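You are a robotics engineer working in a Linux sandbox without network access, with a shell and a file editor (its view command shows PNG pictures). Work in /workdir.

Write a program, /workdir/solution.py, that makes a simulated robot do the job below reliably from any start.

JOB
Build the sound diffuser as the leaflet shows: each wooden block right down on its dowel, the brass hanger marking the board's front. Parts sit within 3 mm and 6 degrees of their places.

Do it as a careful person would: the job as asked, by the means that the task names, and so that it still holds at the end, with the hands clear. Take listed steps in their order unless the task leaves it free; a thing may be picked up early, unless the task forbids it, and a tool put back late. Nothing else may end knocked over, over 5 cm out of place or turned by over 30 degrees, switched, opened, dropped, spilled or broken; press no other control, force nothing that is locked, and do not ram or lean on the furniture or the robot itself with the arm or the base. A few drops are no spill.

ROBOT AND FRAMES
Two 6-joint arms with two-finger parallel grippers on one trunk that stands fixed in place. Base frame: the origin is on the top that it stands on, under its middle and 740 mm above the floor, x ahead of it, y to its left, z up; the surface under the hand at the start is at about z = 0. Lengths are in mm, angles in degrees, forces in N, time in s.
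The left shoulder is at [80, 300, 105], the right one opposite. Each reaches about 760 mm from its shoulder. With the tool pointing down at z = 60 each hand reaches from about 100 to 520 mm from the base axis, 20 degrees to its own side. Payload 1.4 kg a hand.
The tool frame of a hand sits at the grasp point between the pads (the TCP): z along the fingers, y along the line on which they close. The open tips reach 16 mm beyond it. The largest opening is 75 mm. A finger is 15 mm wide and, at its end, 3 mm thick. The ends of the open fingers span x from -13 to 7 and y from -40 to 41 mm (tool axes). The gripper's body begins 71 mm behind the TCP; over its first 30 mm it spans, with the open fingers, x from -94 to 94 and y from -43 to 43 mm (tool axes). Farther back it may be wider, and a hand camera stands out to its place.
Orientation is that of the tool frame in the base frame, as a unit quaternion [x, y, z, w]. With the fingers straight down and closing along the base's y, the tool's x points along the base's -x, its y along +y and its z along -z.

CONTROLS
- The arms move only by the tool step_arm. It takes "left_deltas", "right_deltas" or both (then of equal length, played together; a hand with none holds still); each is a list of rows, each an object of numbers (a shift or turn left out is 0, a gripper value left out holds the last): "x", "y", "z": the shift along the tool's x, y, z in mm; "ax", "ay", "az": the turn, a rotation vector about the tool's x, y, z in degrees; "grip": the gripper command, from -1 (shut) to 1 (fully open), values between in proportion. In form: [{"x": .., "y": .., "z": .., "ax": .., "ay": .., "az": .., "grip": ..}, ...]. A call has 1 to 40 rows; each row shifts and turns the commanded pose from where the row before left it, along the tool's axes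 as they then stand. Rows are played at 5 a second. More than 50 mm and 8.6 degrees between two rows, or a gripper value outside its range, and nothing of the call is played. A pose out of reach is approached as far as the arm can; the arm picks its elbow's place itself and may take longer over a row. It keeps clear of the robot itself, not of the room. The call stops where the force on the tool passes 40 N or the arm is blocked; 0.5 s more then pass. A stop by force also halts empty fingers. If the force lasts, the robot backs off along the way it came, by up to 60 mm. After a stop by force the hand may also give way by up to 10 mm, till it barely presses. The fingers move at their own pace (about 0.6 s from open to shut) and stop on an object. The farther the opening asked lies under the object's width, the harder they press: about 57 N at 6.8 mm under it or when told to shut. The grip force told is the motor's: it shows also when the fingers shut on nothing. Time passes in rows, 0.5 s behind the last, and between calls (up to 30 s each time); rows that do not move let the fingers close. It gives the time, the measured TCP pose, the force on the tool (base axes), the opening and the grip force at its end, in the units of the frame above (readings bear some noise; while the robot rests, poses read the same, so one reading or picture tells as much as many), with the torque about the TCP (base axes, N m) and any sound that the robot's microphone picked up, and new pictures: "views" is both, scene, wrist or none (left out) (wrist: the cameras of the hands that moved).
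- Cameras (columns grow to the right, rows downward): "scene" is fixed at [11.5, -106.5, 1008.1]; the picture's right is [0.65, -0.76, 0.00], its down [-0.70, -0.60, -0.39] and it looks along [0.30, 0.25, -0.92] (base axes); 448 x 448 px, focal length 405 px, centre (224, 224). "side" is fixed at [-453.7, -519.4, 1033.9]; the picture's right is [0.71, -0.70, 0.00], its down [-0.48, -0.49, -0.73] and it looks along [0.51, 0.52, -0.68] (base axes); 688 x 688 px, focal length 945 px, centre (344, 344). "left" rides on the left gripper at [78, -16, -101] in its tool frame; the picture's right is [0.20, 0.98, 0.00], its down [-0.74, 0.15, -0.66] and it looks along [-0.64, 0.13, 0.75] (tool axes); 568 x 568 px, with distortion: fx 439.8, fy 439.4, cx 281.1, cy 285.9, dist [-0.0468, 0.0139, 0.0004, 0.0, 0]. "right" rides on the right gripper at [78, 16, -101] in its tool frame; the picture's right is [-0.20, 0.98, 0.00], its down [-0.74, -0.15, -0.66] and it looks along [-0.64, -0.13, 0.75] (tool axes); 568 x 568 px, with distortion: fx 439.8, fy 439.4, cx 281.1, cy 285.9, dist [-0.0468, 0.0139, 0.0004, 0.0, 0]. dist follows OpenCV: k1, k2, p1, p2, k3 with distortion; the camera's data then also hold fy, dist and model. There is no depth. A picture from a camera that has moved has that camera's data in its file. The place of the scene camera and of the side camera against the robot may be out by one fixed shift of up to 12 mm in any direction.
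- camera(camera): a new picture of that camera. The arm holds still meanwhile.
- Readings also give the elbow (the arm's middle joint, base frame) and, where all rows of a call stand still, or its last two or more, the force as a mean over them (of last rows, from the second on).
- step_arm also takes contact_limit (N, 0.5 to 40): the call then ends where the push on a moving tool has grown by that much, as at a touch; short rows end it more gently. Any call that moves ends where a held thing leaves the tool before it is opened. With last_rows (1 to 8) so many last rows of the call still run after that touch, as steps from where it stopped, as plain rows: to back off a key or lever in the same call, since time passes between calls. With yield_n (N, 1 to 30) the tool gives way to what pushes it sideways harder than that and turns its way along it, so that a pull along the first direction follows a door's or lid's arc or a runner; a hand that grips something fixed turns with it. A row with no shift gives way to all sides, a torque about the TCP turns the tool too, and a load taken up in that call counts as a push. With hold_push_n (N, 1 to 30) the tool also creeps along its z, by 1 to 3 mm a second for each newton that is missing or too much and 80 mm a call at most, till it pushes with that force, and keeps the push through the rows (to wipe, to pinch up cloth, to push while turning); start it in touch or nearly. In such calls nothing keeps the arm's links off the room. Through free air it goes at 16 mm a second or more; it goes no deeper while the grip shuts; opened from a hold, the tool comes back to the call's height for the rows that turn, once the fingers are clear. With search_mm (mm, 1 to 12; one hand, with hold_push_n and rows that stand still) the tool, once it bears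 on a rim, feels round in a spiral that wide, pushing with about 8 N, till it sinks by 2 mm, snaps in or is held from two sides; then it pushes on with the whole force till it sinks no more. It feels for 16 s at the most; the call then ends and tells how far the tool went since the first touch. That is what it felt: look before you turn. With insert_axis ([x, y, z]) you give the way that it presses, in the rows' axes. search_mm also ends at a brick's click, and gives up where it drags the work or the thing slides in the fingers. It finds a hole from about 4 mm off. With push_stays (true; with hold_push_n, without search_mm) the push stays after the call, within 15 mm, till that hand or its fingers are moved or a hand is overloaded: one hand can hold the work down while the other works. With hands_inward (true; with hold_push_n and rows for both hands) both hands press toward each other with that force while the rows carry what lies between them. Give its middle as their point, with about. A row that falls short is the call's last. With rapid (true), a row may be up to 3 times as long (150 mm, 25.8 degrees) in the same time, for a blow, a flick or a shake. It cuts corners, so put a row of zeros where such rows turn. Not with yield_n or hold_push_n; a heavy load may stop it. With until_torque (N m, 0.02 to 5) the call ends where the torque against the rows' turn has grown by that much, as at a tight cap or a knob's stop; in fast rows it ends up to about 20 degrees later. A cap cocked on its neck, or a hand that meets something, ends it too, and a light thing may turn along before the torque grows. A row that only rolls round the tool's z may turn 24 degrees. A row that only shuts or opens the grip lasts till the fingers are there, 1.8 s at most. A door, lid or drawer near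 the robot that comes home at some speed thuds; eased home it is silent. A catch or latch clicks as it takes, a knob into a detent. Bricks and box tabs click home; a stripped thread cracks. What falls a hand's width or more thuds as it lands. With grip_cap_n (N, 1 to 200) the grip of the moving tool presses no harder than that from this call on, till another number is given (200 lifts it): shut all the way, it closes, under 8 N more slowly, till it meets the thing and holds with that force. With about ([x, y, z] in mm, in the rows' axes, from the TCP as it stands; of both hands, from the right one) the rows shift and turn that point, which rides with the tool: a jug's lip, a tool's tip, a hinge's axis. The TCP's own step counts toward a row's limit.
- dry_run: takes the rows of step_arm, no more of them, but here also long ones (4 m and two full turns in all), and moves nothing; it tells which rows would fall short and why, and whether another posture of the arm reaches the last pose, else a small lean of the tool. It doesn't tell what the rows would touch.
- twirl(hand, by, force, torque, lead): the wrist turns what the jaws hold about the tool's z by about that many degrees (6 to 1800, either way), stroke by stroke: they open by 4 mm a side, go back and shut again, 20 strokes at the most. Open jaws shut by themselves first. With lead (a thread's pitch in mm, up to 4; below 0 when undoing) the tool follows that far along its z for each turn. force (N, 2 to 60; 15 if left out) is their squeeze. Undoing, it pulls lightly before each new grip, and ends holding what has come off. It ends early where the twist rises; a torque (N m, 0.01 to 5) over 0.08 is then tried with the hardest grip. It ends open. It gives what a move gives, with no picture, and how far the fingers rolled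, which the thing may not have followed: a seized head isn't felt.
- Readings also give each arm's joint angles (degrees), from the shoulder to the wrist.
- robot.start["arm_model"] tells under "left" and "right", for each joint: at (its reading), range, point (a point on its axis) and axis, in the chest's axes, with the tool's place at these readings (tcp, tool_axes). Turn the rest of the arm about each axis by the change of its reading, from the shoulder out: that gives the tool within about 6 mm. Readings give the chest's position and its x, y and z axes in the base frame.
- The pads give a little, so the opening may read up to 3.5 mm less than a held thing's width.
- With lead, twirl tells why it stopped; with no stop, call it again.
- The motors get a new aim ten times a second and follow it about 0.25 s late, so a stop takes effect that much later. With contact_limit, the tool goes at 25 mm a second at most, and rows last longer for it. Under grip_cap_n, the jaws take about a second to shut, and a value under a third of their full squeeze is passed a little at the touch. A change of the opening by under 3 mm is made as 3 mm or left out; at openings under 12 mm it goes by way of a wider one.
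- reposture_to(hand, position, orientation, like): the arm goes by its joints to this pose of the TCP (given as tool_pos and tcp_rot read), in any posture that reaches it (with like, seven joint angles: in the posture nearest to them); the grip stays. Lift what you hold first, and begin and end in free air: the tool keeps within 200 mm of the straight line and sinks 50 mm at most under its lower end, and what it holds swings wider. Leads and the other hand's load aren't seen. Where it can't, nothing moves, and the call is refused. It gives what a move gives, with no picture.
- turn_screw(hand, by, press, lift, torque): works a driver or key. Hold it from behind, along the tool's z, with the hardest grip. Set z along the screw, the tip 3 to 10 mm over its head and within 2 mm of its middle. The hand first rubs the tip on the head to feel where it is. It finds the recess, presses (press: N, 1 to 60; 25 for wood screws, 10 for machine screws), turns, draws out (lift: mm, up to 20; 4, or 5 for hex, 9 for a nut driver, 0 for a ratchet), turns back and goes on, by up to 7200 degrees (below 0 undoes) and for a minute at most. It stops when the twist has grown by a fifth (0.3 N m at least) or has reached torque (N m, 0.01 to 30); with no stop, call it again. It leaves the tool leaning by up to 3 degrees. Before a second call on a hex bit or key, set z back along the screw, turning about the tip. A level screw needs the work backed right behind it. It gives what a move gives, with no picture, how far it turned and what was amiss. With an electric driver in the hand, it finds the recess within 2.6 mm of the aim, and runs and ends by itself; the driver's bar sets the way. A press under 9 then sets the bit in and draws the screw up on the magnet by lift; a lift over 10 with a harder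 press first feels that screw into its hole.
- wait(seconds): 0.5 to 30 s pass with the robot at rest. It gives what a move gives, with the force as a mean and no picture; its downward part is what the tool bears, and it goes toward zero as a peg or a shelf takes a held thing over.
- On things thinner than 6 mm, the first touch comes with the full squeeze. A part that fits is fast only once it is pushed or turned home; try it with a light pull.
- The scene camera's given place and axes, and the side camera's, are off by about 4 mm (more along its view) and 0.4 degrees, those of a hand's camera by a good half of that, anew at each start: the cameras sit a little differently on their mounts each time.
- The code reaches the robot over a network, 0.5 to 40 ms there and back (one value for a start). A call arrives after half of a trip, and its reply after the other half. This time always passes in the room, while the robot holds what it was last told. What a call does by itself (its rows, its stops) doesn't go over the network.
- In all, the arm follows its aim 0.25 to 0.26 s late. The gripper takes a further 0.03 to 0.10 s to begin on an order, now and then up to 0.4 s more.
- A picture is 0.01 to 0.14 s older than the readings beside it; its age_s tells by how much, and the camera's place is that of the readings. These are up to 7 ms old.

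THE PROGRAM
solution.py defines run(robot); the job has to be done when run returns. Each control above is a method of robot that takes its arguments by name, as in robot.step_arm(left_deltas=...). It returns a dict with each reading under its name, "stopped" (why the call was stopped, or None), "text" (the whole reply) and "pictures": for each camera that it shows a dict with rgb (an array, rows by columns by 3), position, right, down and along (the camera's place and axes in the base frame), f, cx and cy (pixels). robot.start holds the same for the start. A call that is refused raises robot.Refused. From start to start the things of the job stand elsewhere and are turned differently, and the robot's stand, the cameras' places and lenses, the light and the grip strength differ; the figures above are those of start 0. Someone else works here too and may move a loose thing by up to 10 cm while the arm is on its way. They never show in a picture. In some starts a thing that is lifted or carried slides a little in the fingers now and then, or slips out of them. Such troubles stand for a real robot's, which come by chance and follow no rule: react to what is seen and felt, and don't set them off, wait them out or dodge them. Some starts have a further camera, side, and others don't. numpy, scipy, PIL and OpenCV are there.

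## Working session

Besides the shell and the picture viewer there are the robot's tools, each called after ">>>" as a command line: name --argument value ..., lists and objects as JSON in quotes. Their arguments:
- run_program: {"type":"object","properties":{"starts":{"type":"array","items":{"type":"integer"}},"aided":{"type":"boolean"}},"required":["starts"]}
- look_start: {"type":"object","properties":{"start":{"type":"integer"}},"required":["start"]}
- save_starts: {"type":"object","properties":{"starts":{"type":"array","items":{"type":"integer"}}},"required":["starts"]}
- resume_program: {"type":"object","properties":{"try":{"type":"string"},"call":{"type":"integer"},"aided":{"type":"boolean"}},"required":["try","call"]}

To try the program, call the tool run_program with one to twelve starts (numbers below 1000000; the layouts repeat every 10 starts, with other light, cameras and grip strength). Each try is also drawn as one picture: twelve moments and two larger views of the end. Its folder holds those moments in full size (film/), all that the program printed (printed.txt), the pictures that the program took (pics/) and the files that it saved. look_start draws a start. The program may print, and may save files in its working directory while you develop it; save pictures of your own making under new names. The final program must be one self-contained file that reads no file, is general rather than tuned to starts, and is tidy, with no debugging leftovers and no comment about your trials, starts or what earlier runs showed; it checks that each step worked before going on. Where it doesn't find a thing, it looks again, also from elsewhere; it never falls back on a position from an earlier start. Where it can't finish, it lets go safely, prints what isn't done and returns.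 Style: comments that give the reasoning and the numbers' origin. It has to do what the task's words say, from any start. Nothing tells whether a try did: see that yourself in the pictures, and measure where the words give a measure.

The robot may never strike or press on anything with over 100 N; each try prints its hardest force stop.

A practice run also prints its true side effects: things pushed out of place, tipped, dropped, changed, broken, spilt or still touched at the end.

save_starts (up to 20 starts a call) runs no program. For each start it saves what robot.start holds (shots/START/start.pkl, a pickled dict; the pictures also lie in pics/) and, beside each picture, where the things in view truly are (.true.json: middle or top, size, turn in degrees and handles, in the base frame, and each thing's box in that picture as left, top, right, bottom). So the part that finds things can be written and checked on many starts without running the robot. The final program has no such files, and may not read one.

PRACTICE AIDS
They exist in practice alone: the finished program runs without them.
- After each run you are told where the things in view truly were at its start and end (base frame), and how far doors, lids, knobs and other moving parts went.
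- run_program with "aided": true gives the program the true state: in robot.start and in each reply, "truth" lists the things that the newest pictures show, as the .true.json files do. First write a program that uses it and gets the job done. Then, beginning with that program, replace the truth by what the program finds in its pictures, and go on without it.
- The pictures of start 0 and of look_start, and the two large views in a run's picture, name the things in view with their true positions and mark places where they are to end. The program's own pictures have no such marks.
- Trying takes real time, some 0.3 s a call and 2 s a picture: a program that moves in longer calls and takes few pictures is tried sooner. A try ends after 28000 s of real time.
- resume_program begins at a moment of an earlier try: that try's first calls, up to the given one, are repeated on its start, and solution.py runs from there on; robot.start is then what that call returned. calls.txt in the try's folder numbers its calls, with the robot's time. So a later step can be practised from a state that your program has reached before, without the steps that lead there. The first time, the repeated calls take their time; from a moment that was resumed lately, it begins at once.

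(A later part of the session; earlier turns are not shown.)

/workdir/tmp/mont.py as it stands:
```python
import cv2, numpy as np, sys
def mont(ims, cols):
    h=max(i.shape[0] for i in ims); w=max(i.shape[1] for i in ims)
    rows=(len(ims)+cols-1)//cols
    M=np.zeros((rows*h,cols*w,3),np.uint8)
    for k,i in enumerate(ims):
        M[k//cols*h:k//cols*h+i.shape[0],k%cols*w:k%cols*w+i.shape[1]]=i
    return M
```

```bash
cd /workdir; ls; ls src tmp runs; wc -l src/*.py; cat src/a_geom.py src/b_shapes.py
```

```text
pics
runs
shots
solution.py
src
start0
tmp
runs:
002_start0
003_start8

src:
a_geom.py
b_shapes.py
c_view.py
d_find.py

tmp:
__pycache__
a.png
a_geom.py
base.py
base2.py
fit0.py
fit_003_start8.pkl
fit_003b.pkl
gr.py
kin.py
lib.py
mont.py
rect.py
scene_a.png
scene_poses.pkl
side_a.png
side_b.png
t1.py
t2.py
t3.py
t4.py
t5.py
t6.py
t7.py
t8.py
t9.py
trk.py
  125 src/a_geom.py
  177 src/b_shapes.py
  214 src/c_view.py
  121 src/d_find.py
  637 total
"""Builds the sound diffuser: every block on its dowel, as the leaflet shows.

The blocks stand 1.4 mm apart on the board, while the arms' readings are out by
millimetres and degrees.  So everything is measured by fitting the edges of known
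shapes to pictures:

  1. The fixed camera finds the board, the blocks and the leaflet, whose plan is read.
  2. Each hand looks at the board; that calibrates the arm against it.
  3. The blocks go on in the leaflet's order.  Each is looked at, gripped by its top,
     measured in the fingers, lowered over its dowel, pressed home and checked.

Lengths are in mm.  The "world" is the base frame as the fixed camera sees it.
"""
import itertools

import cv2
import numpy as np
from scipy import ndimage
from scipy.spatial.transform import Rotation

# The kit, measured in close pictures.  The leaflet's steps go from the shortest block
# to the tallest, so the top 21 mm of a block stand free for the fingers.
HEIGHT = {"white": 26.0, "red": 47.0, "blue": 68.0, "black": 89.0}
SIDE = 35.0                 # width of every block
EASED = 1.2                 # radius of a block's edges
PITCH = 36.4                # from dowel to dowel
BOARD_OUTER, BOARD_INNER = 81.9, 73.1       # half widths, outside and inside the rim
BOARD_FOOT, FLOOR, RIM, DOWEL_TOP = 3.5, 18.2, 23.5, 31.3       # heights over the table
DOWEL_RADIUS, DOWEL_TIP_RADIUS = 4.0, 3.0
HANGER_END, HANGER_HALF, HANGER_Z = 104.0, 13.1, 7.9
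CELLS = list(itertools.product(range(4), repeat=2))     # (row from the back, column from the left)

# The leaflet, measured from two cameras.  It leans back; its "from above" panel is a
# scale drawing of the board, 76 mm up the sheet and 86 mm from the sheet's right edge.
LEAFLET_LEAN = 60.0
PANEL_HALF, PANEL_UP = 45.8, 75.8
SHEET = ((-76.0, -86.0, -40.0), (231.0, 337.0, 0.0))    # corners, from the panel's middle


class Trouble(Exception):
    """A step did not work; the caller looks again and tries anew."""


# --------------------------------------------------------------------------------------
# Poses
# --------------------------------------------------------------------------------------
def turn(vector):
    """Rotation matrix of a rotation vector in radians."""
    return cv2.Rodrigues(np.array(vector, float))[0]


def turn_vector(matrix):
    return Rotation.from_matrix(matrix).as_rotvec()


def about_y(degrees):
    return turn([0, np.radians(degrees), 0])


def about_z(degrees):
    return turn([0, 0, np.radians(degrees)])


def pose(rotation=np.eye(3), position=(0, 0, 0)):
    frame = np.eye(4)
    frame[:3, :3], frame[:3, 3] = rotation, position
    return frame


def squared_up(matrix):
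    """The rotation nearest to a matrix whose entries were rounded."""
    left, _, right = np.linalg.svd(matrix)
    return left @ right


def inverse(frame):
    return pose(frame[:3, :3].T, -frame[:3, :3].T @ frame[:3, 3])


def apply(frame, points):
    return np.asarray(points, float) @ frame[:3, :3].T + frame[:3, 3]


def shifted(frame, shift):
    return pose(frame[:3, :3], frame[:3, 3] + shift)


def raised(frame, height):
    return shifted(frame, (0, 0, height))


def nudged(frame, twist):
    """The frame shifted by twist[:3] and turned about its origin by twist[3:]."""
    return pose(turn(twist[3:]) @ frame[:3, :3], frame[:3, 3] + twist[:3])


def twist_between(goal, frame):
    """The twist that nudges frame onto goal."""
    return np.r_[goal[:3, 3] - frame[:3, 3], turn_vector(goal[:3, :3] @ frame[:3, :3].T)]


def spread(shift, degrees):
    """Standard deviations of a twist; each argument is one value or one per axis."""
    return np.r_[np.ones(3) * shift, np.radians(np.ones(3) * degrees)]


def yaw_of(frame):
    return np.degrees(np.arctan2(frame[1, 0], frame[0, 0]))


def length(vectors):
    return np.linalg.norm(vectors, axis=-1)


def unit(vectors):
    return vectors / (length(vectors)[..., None] + 1e-12)


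def grid(*axes):
    """All combinations of the given coordinates, one point a row."""
    return np.stack(np.meshgrid(*axes, indexing="ij"), -1).reshape(-1, len(axes)).astype(float)


FIXED = spread(1e-3, 1e-3)      # the doubt of something that a fit may not move


# --------------------------------------------------------------------------------------
# Shapes.  A body has a pose, boxes (low and high corner) that hide and obstruct, and
# edges: rows of point, direction and kind (a step in colour, or a drawn line).
# --------------------------------------------------------------------------------------
STEP, LINE = 0, 1
SAMPLE_GAP = 4.0            # between the points on an edge


def segment(start, end, kind=STEP):
    """Points along an edge, leaving out 2 mm at each end, where other edges disturb."""
    start, end = np.asarray(start, float), np.asarray(end, float)
    span, direction = length(end - start) - 4, unit(end - start)
    count = max(1, round(span / SAMPLE_GAP))
    along = 2 + (np.arange(count) + 0.5) * span / count
    return np.c_[start + along[:, None] * direction, np.tile(direction, (count, 1)),
                 np.full(count, kind)]


def box_edges(low, high, eye, radius=0.0):
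    """The edges of a box that face the eye, where they appear if eased by radius."""
    corners, edges = np.array([low, high], float), []
    for k, (a, b) in itertools.product(range(3), itertools.product((0, 1), repeat=2)):
        i, j = (k + 1) % 3, (k + 2) % 3
        start, outward = corners[0].copy(), np.zeros(3)
        start[i], start[j] = corners[a, i], corners[b, j]
        outward[i], outward[j] = 2 * a - 1, 2 * b - 1
        end = start.copy()
        end[k] = corners[1, k]
        faces_seen = np.sum(outward * (eye - start) > 0)
        if faces_seen == 0:
            continue
        crest = unit(outward)
        if faces_seen == 1:     # an outline lies where the sight line grazes the rounding
            crest = unit(np.cross(end - start, eye - start))
            crest *= np.sign(crest @ outward)
        inset = radius * (crest - outward)
        edges.append(segment(start + inset, end + inset))
    return edges


def cell_middle(cell, z=0.0):
    return np.array([(1.5 - cell[0]) * PITCH, (1.5 - cell[1]) * PITCH, z])


class Body:
    base = None             # the body that this one rides on, if any
    doubt = FIXED           # standard deviations of its pose

    def __init__(self, frame, boxes=()):
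        self.pose, self.boxes = frame, [np.array(box, float) for box in boxes]

    def hides(self, eye, points, inset):
        """Which points lie behind this body, shrunk by inset, as seen from the eye."""
        local = inverse(self.pose)
        eye = apply(local, eye)
        rays = apply(local, points) - eye + 1e-9
        hidden = np.zeros(len(points), bool)
        for low, high in self.boxes:
            first, second = (low + inset - eye) / rays, (high - inset - eye) / rays
            enter, leave = np.minimum(first, second).max(1), np.maximum(first, second).min(1)
            hidden |= (enter < leave) & (leave > 0) & (enter < 1 - 1.5 / length(rays))
        return hidden

    def distance(self, points):
        """From each point to the body; below zero inside it."""
        local, nearest = apply(inverse(self.pose), points), np.inf
        for low, high in self.boxes:
            beyond = np.maximum(low - local, local - high)
            gap = length(np.maximum(beyond, 0)) + np.minimum(beyond.max(-1), 0)
            nearest = np.minimum(nearest, gap)
        return nearest


class Block(Body):
    """Its frame is at its middle, with z along it and the hole at the low end."""

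    def __init__(self, colour, frame):
        self.colour, self.height = colour, HEIGHT[colour]
        self.half = np.array([SIDE, SIDE, self.height]) / 2
        self.cell = None    # where it sits on the board
        super().__init__(frame, [(-self.half, self.half)])

    def edges(self, eye):
        return np.vstack(box_edges(-self.half, self.half, eye, EASED))


class Board(Body):
    """Its frame is on the table under its middle, with x away from the hanger."""

    def __init__(self, frame):
        self.plan = {}      # cell: colour; cells without a dowel are left out
        out, inner = BOARD_OUTER, BOARD_INNER
        super().__init__(frame, [
            ((-out, -out, BOARD_FOOT), (out, out, FLOOR)),
            ((-out, -out, FLOOR), (-inner, out, RIM)), ((inner, -out, FLOOR), (out, out, RIM)),
            ((-out, -out, FLOOR), (out, -inner, RIM)), ((-out, inner, FLOOR), (out, out, RIM))])

    def seat(self, cell):
        """The pose of the block that sits right down in this cell."""
        return self.pose @ pose(position=cell_middle(cell, FLOOR + HEIGHT[self.plan[cell]] / 2))

    def edges(self, eye):
        out, inner = BOARD_OUTER, BOARD_INNER
        edges = box_edges((-out, -out, BOARD_FOOT), (out, out, RIM), eye)
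        for at, z, kind in ((-inner, RIM, STEP), (inner, RIM, STEP), (-PITCH, FLOOR, LINE),
                            (0, FLOOR, LINE), (PITCH, FLOOR, LINE)):
            edges += [segment((at, -inner, z), (at, inner, z), kind),
                      segment((-inner, at, z), (inner, at, z), kind)]
        hanger = [(-out, -HANGER_HALF, HANGER_Z), (-HANGER_END, -HANGER_HALF, HANGER_Z),
                  (-HANGER_END, HANGER_HALF, HANGER_Z), (-out, HANGER_HALF, HANGER_Z)]
        edges += [segment(*pair) for pair in zip(hanger, hanger[1:])]
        for cell in self.plan:
            foot, top = cell_middle(cell, FLOOR), cell_middle(cell, DOWEL_TOP)
            away = unit((foot - eye) * (1, 1, 0))
            across = np.array([-away[1], away[0], 0])
            for flank in (-DOWEL_RADIUS * across, DOWEL_RADIUS * across):
                edges.append(segment(foot + flank, top + flank - (0, 0, 1.5)))
            edges.append(np.r_[top + DOWEL_TIP_RADIUS * away, across, STEP][None])
        return np.vstack(edges)


class Leaflet(Body):
    """Its frame is at the middle of the plan, with x up the sheet and z out of it."""
    SCALE = PANEL_HALF / BOARD_OUTER

    def __init__(self, frame):
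        super().__init__(frame, [SHEET])

    def edges(self, eye):
        edges = []
        for at, half in [(at * PITCH * self.SCALE, BOARD_INNER * self.SCALE) for at in (-1, 0, 1)] \
                + [(-PANEL_HALF, PANEL_HALF), (PANEL_HALF, PANEL_HALF)]:
            edges += [segment((at, -half, 0), (at, half, 0)), segment((-half, at, 0), (half, at, 0))]
        return np.vstack(edges)


class Fingers(Body):
    """The fingers' outline in the tool frame, fitted to both hand cameras' pictures."""
    # (x, distance out from the pad, z)
    PAD_EDGE = ((4.0, 0, 15.5), (-5.0, 0, 15.2), (-17.3, 0, 1.2), (-35.0, 0, -25.1))
    BACK_EDGE = ((6.9, 2.0, 15.1), (7.9, 6.4, -14.0), (9.3, 15.5, -39.9))
    # Sections from the tip to the carriage: z, least x, most x, thickness.
    SECTIONS = ((15.5, -5, 6.5, 3), (1, -17.5, 7.5, 4.5), (-14, -28, 8, 7), (-28, -40, 9, 13),
                (-40, -52, 10, 21), (-48, -66, 11, 36), (-55, -94, 12, 46))

    def __init__(self, opening):
        self.opening = opening
        super().__init__(np.eye(4))

    def both(self, points):
        points = np.array(points, float) + (0, self.opening / 2, 0)
        return points * (1, -1, 1), points

    def edges(self, eye):
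        return np.vstack([segment(*pair) for chain in (self.PAD_EDGE, self.BACK_EDGE)
                          for points in self.both(chain) for pair in zip(points, points[1:])])

    def hulls(self):
        """Convex pieces that cover what the hand's own camera sees of the hand."""
        rings = [grid((low, high), (0, thick), (z,)) for z, low, high, thick in self.SECTIONS]
        pieces = [piece for pair in zip(rings, rings[1:-1])
                  for piece in self.both(np.vstack(pair))]
        rail = grid((-70, 14), (-90, 90), (-62, -75))
        return pieces + [rail, *self.both(grid((-30, 14), (0, 46), (-48, -70)))]

    def skin(self):
        """Points on the sides and the underside of the hand, for collision checks."""
        sections, rings = np.array(self.SECTIONS, float), []
        for z in np.linspace(15.5, -55, 17):
            low, high, thick = (np.interp(-z, -sections[:, 0], sections[:, k]) for k in (1, 2, 3))
            rings.append(grid(np.linspace(low, high, 2 + int((high - low) / 9)), (0, thick), (z,)))
        rail = grid(np.linspace(-94, 14, 10), np.linspace(-65, 65, 11), (-58,))
        top = grid((-94, -40, 14), (-65, 0, 65), (-100,))
        camera = grid(np.linspace(30, 98, 5), np.linspace(-36, 36, 5), (-82,))
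        return np.vstack([*self.both(np.vstack(rings)), rail, top, camera])
```

```bash
cd /workdir; cat src/c_view.py
```

```text
# --------------------------------------------------------------------------------------
# Pictures, and fitting shapes to them
# --------------------------------------------------------------------------------------
# Means and spreads of (log R/G, log B/G, log G), less those of the table.  Measured so,
# colours hardly depend on the light or the camera.
COLOURS = {
    "table": ((0.0, 0.0, 0.0), (0.025, 0.035, 0.28)),
    "shade": ((0.02, -0.07, -0.52), (0.025, 0.04, 0.2)),
    "wood": ((0.27, -0.39, -0.05), (0.05, 0.1, 0.35)),
    "white": ((0.06, -0.08, 0.45), (0.028, 0.05, 0.28)),
    "red": ((0.8, -0.21, -0.5), (0.15, 0.12, 0.4)),
    "blue": ((-0.35, 0.42, -0.4), (0.13, 0.14, 0.45)),
    "black": ((0.075, -0.04, -0.85), (0.028, 0.05, 0.25)),
}
WORK_AREA = ((70, -300), (570, 420))        # corners of the table within the arms' reach


def stress_hue(change):
    """Doubles the part of a colour change that a shadow's edge would not show."""
    return 2 * change - change.mean(-1, keepdims=True)


class Samples:
    """Points on model edges that a view should show, and how well it does."""

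    def __init__(self, points, kinds, owners, pixels, tangents):
        self.points, self.kinds, self.owners = points, kinds, owners
        self.pixels, self.tangents = pixels, tangents
        self.normals = unit(tangents)[:, ::-1] * (-1, 1)
        self.agree = np.zeros(len(points))      # 0 to 1 for each point, set by a fit
        self.covariance = None

    def support(self, index):
        """How many points of a body are in sight, and the share that the picture bears out."""
        agree = self.agree[self.owners == index]
        return len(agree), agree.sum() / max(1, len(agree))


class View:
    """A picture without its lens distortion, and the pose of its camera."""

    def __init__(self, picture):
        self.focal = np.array([picture["f"], picture.get("fy", picture["f"])], float)
        self.centre = np.array([picture["cx"], picture["cy"]], float)
        axes = np.array([picture["right"], picture["down"], picture["along"]], float)
        self.pose = pose(squared_up(axes.T), picture["position"])
        rgb = np.ascontiguousarray(picture["rgb"])
        if picture.get("dist") is not None:
            matrix = np.vstack([np.c_[np.diag(self.focal), self.centre], (0, 0, 1)])
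            maps = cv2.initUndistortRectifyMap(matrix, np.array(picture["dist"], float), None,
                                               matrix, rgb.shape[1::-1], cv2.CV_32FC1)
            rgb = cv2.remap(rgb, *maps, cv2.INTER_CUBIC, borderMode=cv2.BORDER_REPLICATE)
        self.rgb = rgb.astype(np.float32)
        self.clear = np.pad(np.ones(np.subtract(rgb.shape[:2], 10), np.uint8), 5)

        # The grain holds each pixel's edge direction as a doubled angle.  Its length
        # saturates at a change of 3 % a pixel, so faint edges count like strong ones.
        logs = stress_hue(np.log(cv2.GaussianBlur(self.rgb, (0, 0), 0.9) + 15))
        dx, dy = (cv2.Sobel(logs, cv2.CV_32F, *order) / 8 for order in ((1, 0), (0, 1)))
        xx, yy, xy = (dx * dx).mean(2), (dy * dy).mean(2), (dx * dy).mean(2)
        self.grain = np.dstack([xx - yy, 2 * xy]) / (xx + yy + 0.03 ** 2)[..., None]

    @property
    def eye(self):
        return self.pose[:3, 3]

    def project(self, points, camera=None):
        local = apply(inverse(self.pose if camera is None else camera), points)
        return local[..., :2] / np.maximum(local[..., 2:], 1) * self.focal + self.centre

    def ray(self, pixel):
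        return self.pose[:3, :3] @ np.append((pixel - self.centre) / self.focal, 1)

    def cover(self, image, points, value, camera=None):
        """Paints the outline of a convex set of points into an image."""
        corners = self.project(points, camera).clip(-5000, 5000).round().astype(np.int32)
        cv2.fillConvexPoly(image, cv2.convexHull(corners), value)

    def mask_hand(self, mount, opening):
        for hull in Fingers(opening).hulls():
            self.cover(self.clear, hull, 0, mount)
        self.clear = cv2.erode(self.clear, np.ones((5, 5), np.uint8))

    @staticmethod
    def pick(image, pixels):
        """The image at the nearest pixels; its border stands for all beyond it."""
        columns = np.rint(pixels[..., 0]).clip(0, image.shape[1] - 1).astype(int)
        return image[np.rint(pixels[..., 1]).clip(0, image.shape[0] - 1).astype(int), columns]

    def tones(self):
        logs = np.log(cv2.GaussianBlur(self.rgb, (0, 0), 0.8) + 5)
        return np.dstack([logs[..., 0] - logs[..., 1], logs[..., 2] - logs[..., 1], logs[..., 1]])

    def colour_shares(self):
        """For each name in COLOURS, an image of how likely each pixel is of that kind."""
        tones = self.tones()
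        pixels = self.project(grid(np.arange(100, 480, 5), np.arange(-230, 300, 5), (0,)))
        seen = self.pick(tones, pixels)[self.pick(self.clear, pixels) > 0]
        # The table is the commonest surface that is less red than the wooden things.
        near = seen[abs(seen[:, 0] - np.percentile(seen[:, 0], 25)) < 0.06] if len(seen) else 0
        tones = tones - np.median(np.atleast_2d(near), axis=0)
        odds = {name: (1 + (((tones - mean) / width) ** 2).sum(2) / 6) ** -4.5 / np.prod(width)
                for name, (mean, width) in COLOURS.items()}
        total = sum(odds.values()) + 1.0        # the 1 stands for any other colour
        return {name: (odd / total * self.clear).astype(np.float32) for name, odd in odds.items()}

    def samples(self, bodies, screens=()):
        """The edge points of the bodies that neither they nor the screens hide."""
        rows = [body.edges(apply(inverse(body.pose), self.eye)) for body in bodies]
        points = np.vstack([apply(body.pose, row[:, :3]) for body, row in zip(bodies, rows)])
        along = np.vstack([row[:, 3:6] @ body.pose[:3, :3].T for body, row in zip(bodies, rows)])
        owners = np.concatenate([np.full(len(row), k) for k, row in enumerate(rows)])
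        seen = np.flatnonzero(self.pick(self.clear, self.project(points)))
        for k, body in enumerate([*bodies, *screens]):
            # A block's shadow of sight is taken a little wide, so that its own outline
            # is not mistaken for an edge behind it.
            inset = np.where(owners[seen] == k, 1.0, -0.3 if isinstance(body, Block) else 0.3)
            seen = seen[~body.hides(self.eye, points[seen], inset[:, None])]
        points, half = points[seen], along[seen] * SAMPLE_GAP / 2
        return Samples(points, np.vstack(rows)[seen, 6], owners[seen], self.project(points),
                       self.project(points + half) - self.project(points - half))

    def nearest_edges(self, samples, reach):
        """Along each sample's normal: the offset of the likeliest edge, and its clearness."""
        offsets = np.arange(-reach - 3, reach + 3.1, 0.5)
        across = offsets[None, :, None, None] * samples.normals[:, None, None]
        along = np.linspace(-0.6, 0.6, 5)[None, None, :, None] * samples.tangents[:, None, None]
        pixels = (samples.pixels[:, None, None] + across + along).astype(np.float32)
        strips = cv2.remap(self.rgb, pixels.reshape(len(pixels), -1, 2), None, cv2.INTER_LINEAR,
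                           borderMode=cv2.BORDER_REPLICATE)
        profile = strips.reshape(*pixels.shape[:3], 3).mean(2)

        def filtered(width, order):
            return ndimage.gaussian_filter1d(profile, width, 1, order, mode="nearest")

        level = filtered(8, 0) + 15
        step = np.sqrt((stress_hue(2 * filtered(1.6, 1) / level) ** 2).mean(2))
        line = (8 * filtered(2.0, 2) / level).mean(2).clip(0)
        strength = np.where(samples.kinds[:, None] == LINE, line, step)
        before, here, after = strength[:, 5:-7], strength[:, 6:-6], strength[:, 7:-5]
        offsets, peak = offsets[6:-6], (here > before) & (here >= after)
        merit = peak * here / (here + 0.06) * np.exp(-0.5 * (offsets / (0.6 * reach)) ** 2)
        best = np.arange(len(merit)), merit.argmax(1)
        before, here, after = before[best], here[best], after[best]
        vertex = 0.5 * (before - after) / np.minimum(before - 2 * here + after, -1e-9)
        clearness = peak[best] * here ** 2 / (here ** 2 + 0.03 ** 2)
        return offsets[best[1]] + 0.5 * vertex.clip(-0.5, 0.5), clearness

    def best_shift(self, samples, reach):
        """The shift in pixels that lays most samples on edges of their direction."""
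        grain = cv2.GaussianBlur(self.grain * self.clear[..., None], (0, 0), 1.3)
        grain = np.pad(grain, ((reach, reach), (reach, reach), (0, 0)))
        angle = 2 * np.arctan2(samples.normals[:, 1], samples.normals[:, 0])
        wanted = np.c_[np.cos(angle), np.sin(angle)].astype(np.float32)
        size = 2 * reach + 1
        score = np.zeros((size, size), np.float32)
        for (x, y), direction in zip(np.rint(samples.pixels).astype(int), wanted):
            score += grain[y:y + size, x:x + size] @ direction
        row, column = np.unravel_index(score.argmax(), score.shape)
        return score.max(), np.array([column - reach, row - reach], float)


def move_body(body, frame, others):
    """Gives a body a new pose and takes along what rides on it."""
    for rider in others:
        if rider.base is body:
            rider.pose = frame @ inverse(body.pose) @ rider.pose
    body.pose = frame


def fit(view, camera_doubt, bodies, reaches, screens=(), priors=None):
    """Moves the camera and the bodies, each within its doubt, onto the picture's edges.

    Edges are sought within reaches[0] pixels, then reaches[1], and so on.  The doubts are
    about the priors (camera first), or else about the poses as they are.  Neighbouring
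    points err together, so each counts as if it were good to 1.5 pixels only.
    """
    movers = [view, *bodies]
    priors = [Body(frame) for frame in priors or [mover.pose for mover in movers]]
    for prior, body in zip(priors[1:], bodies):
        prior.base = body.base
    scale = np.concatenate([camera_doubt] + [body.doubt for body in bodies])
    for reach in reaches:
        samples = view.samples(bodies, screens)
        if len(samples.points) < 6:
            samples.covariance = np.diag(scale ** 2)
            return samples
        offset, clearness = view.nearest_edges(samples, reach)

        local, normals = apply(inverse(view.pose), samples.points), samples.normals * view.focal
        slope = np.c_[normals, -(normals * local[:, :2]).sum(1) / local[:, 2]] / local[:, 2:]
        slope = slope @ view.pose[:3, :3].T     # pixels along the normal per mm in the world
        columns = []
        for mover in movers:
            sign = [-1 if mover is view else mover in (body, body.base) for body in bodies]
            lever = np.cross(samples.points - mover.pose[:3, 3], slope)
            columns.append(np.c_[slope, lever] * np.array(sign)[samples.owners, None])
        jacobian = np.hstack(columns) * scale
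        to_prior = np.concatenate([twist_between(prior.pose, mover.pose)
                                   for prior, mover in zip(priors, movers)]) / scale

        change = np.zeros(len(scale))
        for power in (1, 1, 1, 1.5, 1.5, 1.5):      # ever less weight on wrong edges
            misfit = (offset - jacobian @ change) / max(0.6, reach / 4)
            weight = clearness / (1 + misfit ** 2) ** power / 1.5 ** 2
            normal = jacobian.T @ (jacobian * weight[:, None]) + np.eye(len(scale))
            change = np.linalg.solve(normal, jacobian.T @ (weight * offset) + to_prior)
        for mover, twist in zip(movers, (change * scale).reshape(-1, 6)):
            move_body(mover, nudged(mover.pose, twist), [*bodies, *priors])
    samples.agree = clearness * np.exp(-0.5 * ((offset - jacobian @ change) / 0.8) ** 2)
    samples.covariance = np.linalg.inv(normal) * np.outer(scale, scale)
    return samples
```

```bash
cd /workdir; cat src/d_find.py; cat tmp/lib.py; cat tmp/t9.py; cat tmp/kin.py
```

```text
# --------------------------------------------------------------------------------------
# Finding things anywhere on the table
# --------------------------------------------------------------------------------------
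STANDING = spread((4, 4, 0.3), (0.2, 0.2, 6))       # doubt of a thing just found on the table


def sweep(view, body, share, inside, rest, z, yaws, keep, spacing=3):
    """Tries a body all over the work area, at height z, turned from rest by each yaw.

    share is an image of how well each pixel suits the body, read at its points inside;
    keep(places) tells which places are worth trying.  Yields (score, pose), best first
    and 15 mm apart at least.  The score is the colour's share times that of the edges.
    """
    (x0, y0), (x1, y1) = WORK_AREA
    places = grid(np.arange(x0, x1, spacing), np.arange(y0, y1, spacing), (z,))
    places = places[view.pick(cv2.blur(share, (5, 5)), view.project(places)) > 0.25]
    places = places[keep(places)]
    grain = cv2.GaussianBlur(view.grain, (0, 0), max(0.6, view.focal[0] / view.eye[2]))
    tried = []
    for yaw in yaws:
        rotation = about_z(yaw) @ rest
        colour = view.pick(share, view.project(places[:, None] + inside @ rotation.T)).mean(1)
        # Places within one 60 mm tile show the camera the same edges.
        tiles = np.where(colour > 0.3, (places[:, :2] + 600) // 60 @ (1000, 1), 0)
        for tile in np.unique(tiles[tiles > 0]):
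            group = places[tiles == tile]
            edges = body.edges((view.eye - group.mean(0)) @ rotation)[::2]
            points = group[:, None] + edges[:, :3] @ rotation.T
            pixels = view.project(points)
            dx, dy = unit(view.project(points[0] + edges[:, 3:6] @ rotation.T) - pixels[0]).T
            wanted = np.c_[dy * dy - dx * dx, -2 * dx * dy]
            edge = (view.pick(grain, pixels) * wanted).sum(2).mean(1)
            tried.append(np.c_[np.sqrt(colour[tiles == tile]) * edge, group, np.full(len(group), yaw)])
    tried = np.vstack(tried) if tried else np.zeros((0, 5))
    while len(tried):
        score, *place, yaw = tried[tried[:, 0].argmax()]
        yield score, pose(about_z(yaw) @ rest, place)
        tried = tried[length(tried[:, 1:4] - place) > 15]


def everywhere(places):
    return np.ones(len(places), bool)


def find_board(view):
    """The empty board, or None.  The hanger is the wood-coloured tab outside one side."""
    wood = view.colour_shares()["wood"]
    board = Board(np.eye(4))
    inside = grid(*[np.linspace(-70, 70, 5)] * 2, (FLOOR,))
    tab = grid((-90, -100), (-9, 9), (HANGER_Z,))
    found = sweep(view, board, wood, inside, np.eye(3), 0, np.arange(-45, 45, 3), everywhere, 4)
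    for _, frame in itertools.islice(found, 3):
        sides = [frame @ pose(about_z(90 * k)) for k in range(4)]
        brass = [view.pick(wood, view.project(apply(side, tab))).mean() for side in sides]
        board.pose, board.doubt = sides[np.argmax(brass)], STANDING
        count, share = fit(view, FIXED, [board], (3, 2, 2)).support(0)
        if count > 200 and share > 0.45 and max(brass) > 2 * sorted(brass)[2]:
            return board
    return None


# The printed colours as (log R/G, log B/G, log G), less those of the paper round them.
PRINT = {"white": (0.0, -0.03, -0.25), "red": (0.75, -0.05, -1.5), "blue": (-0.42, 0.5, -1.0),
         "black": (0.0, 0.08, -1.55), None: (0.2, -0.3, -0.8)}


def read_leaflet(view):
    """The leaflet and its plan {cell: colour}, or None if not every cell reads clearly."""
    tones = view.tones()
    leaflet = Leaflet(np.eye(4))
    middles = np.array([cell_middle(cell) for cell in CELLS]) * leaflet.SCALE
    patches = middles[:, None] + grid((-5, 0, 5), (-5, 0, 5), (0,))
    margin = grid((-30, 0, 30), (-PANEL_HALF - 8, PANEL_HALF + 8), (0,))
    shares = view.colour_shares()
    printed = (1 - shares["table"] - shares["shade"]) * view.clear
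    found = sweep(view, leaflet, printed, middles, about_y(-LEAFLET_LEAN),
                  PANEL_UP * np.sin(np.radians(LEAFLET_LEAN)), np.arange(-24, 25, 4),
                  lambda places: places[:, 0] > 400)
    for _, frame in itertools.islice(found, 6):
        leaflet.pose, leaflet.doubt = frame, spread(4, (1, 2, 4))
        count, share = fit(view, FIXED, [leaflet], (3, 2, 2)).support(0)
        pixels = view.project(apply(leaflet.pose, patches))
        paper = np.median(view.pick(tones, view.project(apply(leaflet.pose, margin))), axis=0)
        cells = np.median(view.pick(tones, pixels), axis=1) - paper
        misfit = length((cells[:, None] - list(PRINT.values())) / (0.1, 0.12, 0.3))
        view.cells = cells
        if share > 0.55 and view.pick(view.clear, pixels).all() and misfit.min(1).max() < 2.5:
            colours = [list(PRINT)[k] for k in misfit.argmin(1)]
            leaflet.doubt = FIXED
            return leaflet, {cell: colour for cell, colour in zip(CELLS, colours) if colour}
    return None


def find_blocks(view, shares, colour, count, known):
    """Up to count standing blocks of a colour, clear of the known bodies."""
    model = Block(colour, np.eye(4))
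    inside = grid(*[(-0.7 * half, 0, 0.7 * half) for half in model.half])
    share, blocks = shares[colour].copy(), []

    def free(places):
        low = places * (1, 1, 0) + (0, 0, 12)
        return np.min([body.distance(low) for body in known + blocks], axis=0) > 13

    found = sweep(view, model, share, inside, np.eye(3), model.height / 2,
                  np.arange(0, 90, 9), free)
    for score, frame in itertools.islice(found, 40):
        if len(blocks) == count or score < 0.1:
            break
        if not free(frame[None, :3, 3])[0]:
            continue
        block = Block(colour, frame)
        block.doubt = STANDING
        block.info = score, fit(view, FIXED, [block], (3, 2, 2), known + blocks).support(0)
        unexplained = view.pick(share, view.project(apply(block.pose, inside))).mean()
        block.info += (unexplained,)
        if unexplained > 0.2:
            blocks.append(block)
            view.cover(share, apply(block.pose, grid(*zip(-block.half, block.half))), 0)
    return blocks

import glob,pickle,json,time,sys
sys.path.insert(0,'/workdir/tmp')
exec(compile('\n'.join(open(f).read() for f in sorted(glob.glob('/workdir/src/[a-z]_*.py'))),'src','exec'))
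from mont import mont
np.set_printoptions(precision=2,suppress=True,linewidth=200)
def draw(view,S,z=2):
    im=cv2.resize((255*(view.rgb[...,::-1].clip(0,255)/255)**.7).astype(np.uint8),None,fx=z,fy=z,interpolation=cv2.INTER_CUBIC)
    for c in cv2.findContours(cv2.resize(view.clear,None,fx=z,fy=z,interpolation=0),cv2.RETR_LIST,cv2.CHAIN_APPROX_SIMPLE)[0]: cv2.polylines(im,[c],True,(255,128,0),1)
    for s in (S if isinstance(S,list) else [S]):
      for u,g in zip(s.pixels,s.agree):
        cv2.circle(im,tuple((((u+.5)*z-.5)*16).round().astype(int)),int(11*z),(0,255,0) if g>.4 else (0,0,255) if g<.1 else (0,255,255),-1,cv2.LINE_AA,4)
    return im
def truth_bodies(th):
    b=[t for t in th if 'board' in t['name']][0];R=about_z(b['yaw']+90)
    out=[Board(pose(R,np.array(b['centre'])*[1,1,0]+R@[11,0,0]))]
    out[0].plan=TRUEPLAN
    for t in th:
        if 'block' in t['name']:
            c=t['name'].split()[0];out.append(Block(c,pose(about_z(t['yaw']),[*t['centre'][:2],t['centre'][2] if t['foot_top_z'][0]>1 else HEIGHT[c]/2])))
    return out
TRUEPLAN={(r,c):dict(K='black',R='red',B='blue',W='white')[ch] for r,row in enumerate(['KRBW','WB.K','RKWB','.WBR']) for c,ch in enumerate(row) if ch!='.'}
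from lib import *
cam=sys.argv[1];cells=[]
for i in range(int(sys.argv[2]),int(sys.argv[3])):
    st=pickle.load(open(f'/workdir/shots/{i}/start.pkl','rb'));v=View(st['pictures'][cam]);t=time.time()
    B=truth_bodies(json.load(open(f'/workdir/shots/{i}/pics/000_scene.true.json'))['things'])
    b=find_board(v);t1=time.time();lf=read_leaflet(v);t2=time.time()
    if b is None: print(i,'no board');continue
    e=twist_between(b.pose,B[0].pose);known=[b]+([lf[0]] if lf else []);sh=v.colour_shares();msg=[]
    if lf: cells.append(v.cells)
    for c in ('red','blue','white','black'):
        n=sum(x.colour==c for x in B[1:]);F=find_blocks(v,sh,c,n+1,known);known+=F[:n]
        T=[x for x in B[1:] if x.colour==c];ds=[]
        for f in F:
            d=[length(f.pose[:2,3]-e[:2]-x.pose[:2,3]) for x in T];k=np.argmin(d);ds.append((min(d),(yaw_of(f.pose)-yaw_of(T[k].pose)+45)%90-45))
        good=[f for f,d in zip(F,ds) if d[0]<8];bad=[f for f,d in zip(F,ds) if d[0]>=8]
        m='%s %d/%d'%(c[:3],sum(d[0]<8 for d in ds[:n]),n)
        if good: m+=' e%.0f y%.0f s%.2f a%.2f u%.2f'%(max(d[0] for d in ds if d[0]<8),max(abs(d[1]) for d in ds if d[0]<8),min(f.info[0] for f in good),min(f.info[1][1] for f in good),min(f.info[2] for f in good))
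        if bad: m+=' X(%d,%d) s%.2f a%.2f u%.2f'%(*bad[0].pose[:2,3],bad[0].info[0],bad[0].info[1][1],bad[0].info[2])
        msg.append(m)
    print(i,e[:2].round(0),round(np.degrees(e[5]),1),'plan',lf and lf[1]==TRUEPLAN,'%.1f %.1f %.1f'%(t1-t,t2-t1,time.time()-t2),'|'.join(msg))
cells=np.array(cells)
for c in PRINT:
    a=cells[:,[TRUEPLAN.get(k)==c for k in CELLS]].reshape(-1,3);print(c,a.mean(0),a.std(0),a.min(0),a.max(0))
import numpy as np, pickle, json
from scipy.spatial.transform import Rotation as Rot
def rv(v): return Rot.from_rotvec(v).as_matrix()
def pose(R,p):
    T=np.eye(4);T[:3,:3]=R;T[:3,3]=p;return T
class Kin:
    def __init__(s,start,side):
        m=start['arm_model'][side]; k=[0,1,3,4,5,6]
        c=np.array(start['chest position'])
        s.q0=np.radians(np.array(m['at'])[k]); s.lim=np.radians(np.array(m['range'])[k])
        s.pt=np.array(m['point'])[k]+c; s.ax=np.array(m['axis'])[k]; s.ax/=np.linalg.norm(s.ax,axis=1)[:,None]
        R=np.array(m['tool_axes']).T; u,_,v=np.linalg.svd(R)
        s.T0=pose(u@v,np.array(m['tcp'])+c)
    def fk(s,q,jac=False):
        T=np.eye(4);A=[];P=[]
        for i in range(6):
            A.append(T[:3,:3]@s.ax[i]);P.append(T[:3,:3]@s.pt[i]+T[:3,3])
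            R=rv(s.ax[i]*(q[i]-s.q0[i]));T=T@pose(R,s.pt[i]-R@s.pt[i])
        T=T@s.T0
        if not jac: return T
        A=np.array(A);P=np.array(P)
        return T,np.vstack([np.cross(A,T[:3,3]-P).T,A.T]),P
    def ik(s,T,q=None):
        q=s.q0.copy() if q is None else q.copy()
        W=np.array([1,1,1,200,200,200.])
        for it in range(60):
            F,J,_=s.fk(q,True)
            e=np.r_[T[:3,3]-F[:3,3],Rot.from_matrix(T[:3,:3]@F[:3,:3].T).as_rotvec()]*W
            if np.linalg.norm(e)<0.05: break
            J=J*W[:,None]
            d=np.linalg.solve(J.T@J+100*np.eye(6),J.T@e)
            d*=min(1,0.4/np.abs(d).max())
            q=np.clip(q+d,s.lim[:,0],s.lim[:,1])
        return q,np.linalg.norm(e)
def down(yaw,tilt):
    return rv([0,0,np.radians(yaw)])@rv([0,-np.radians(tilt),0])@np.diag([-1.,1,-1])
```

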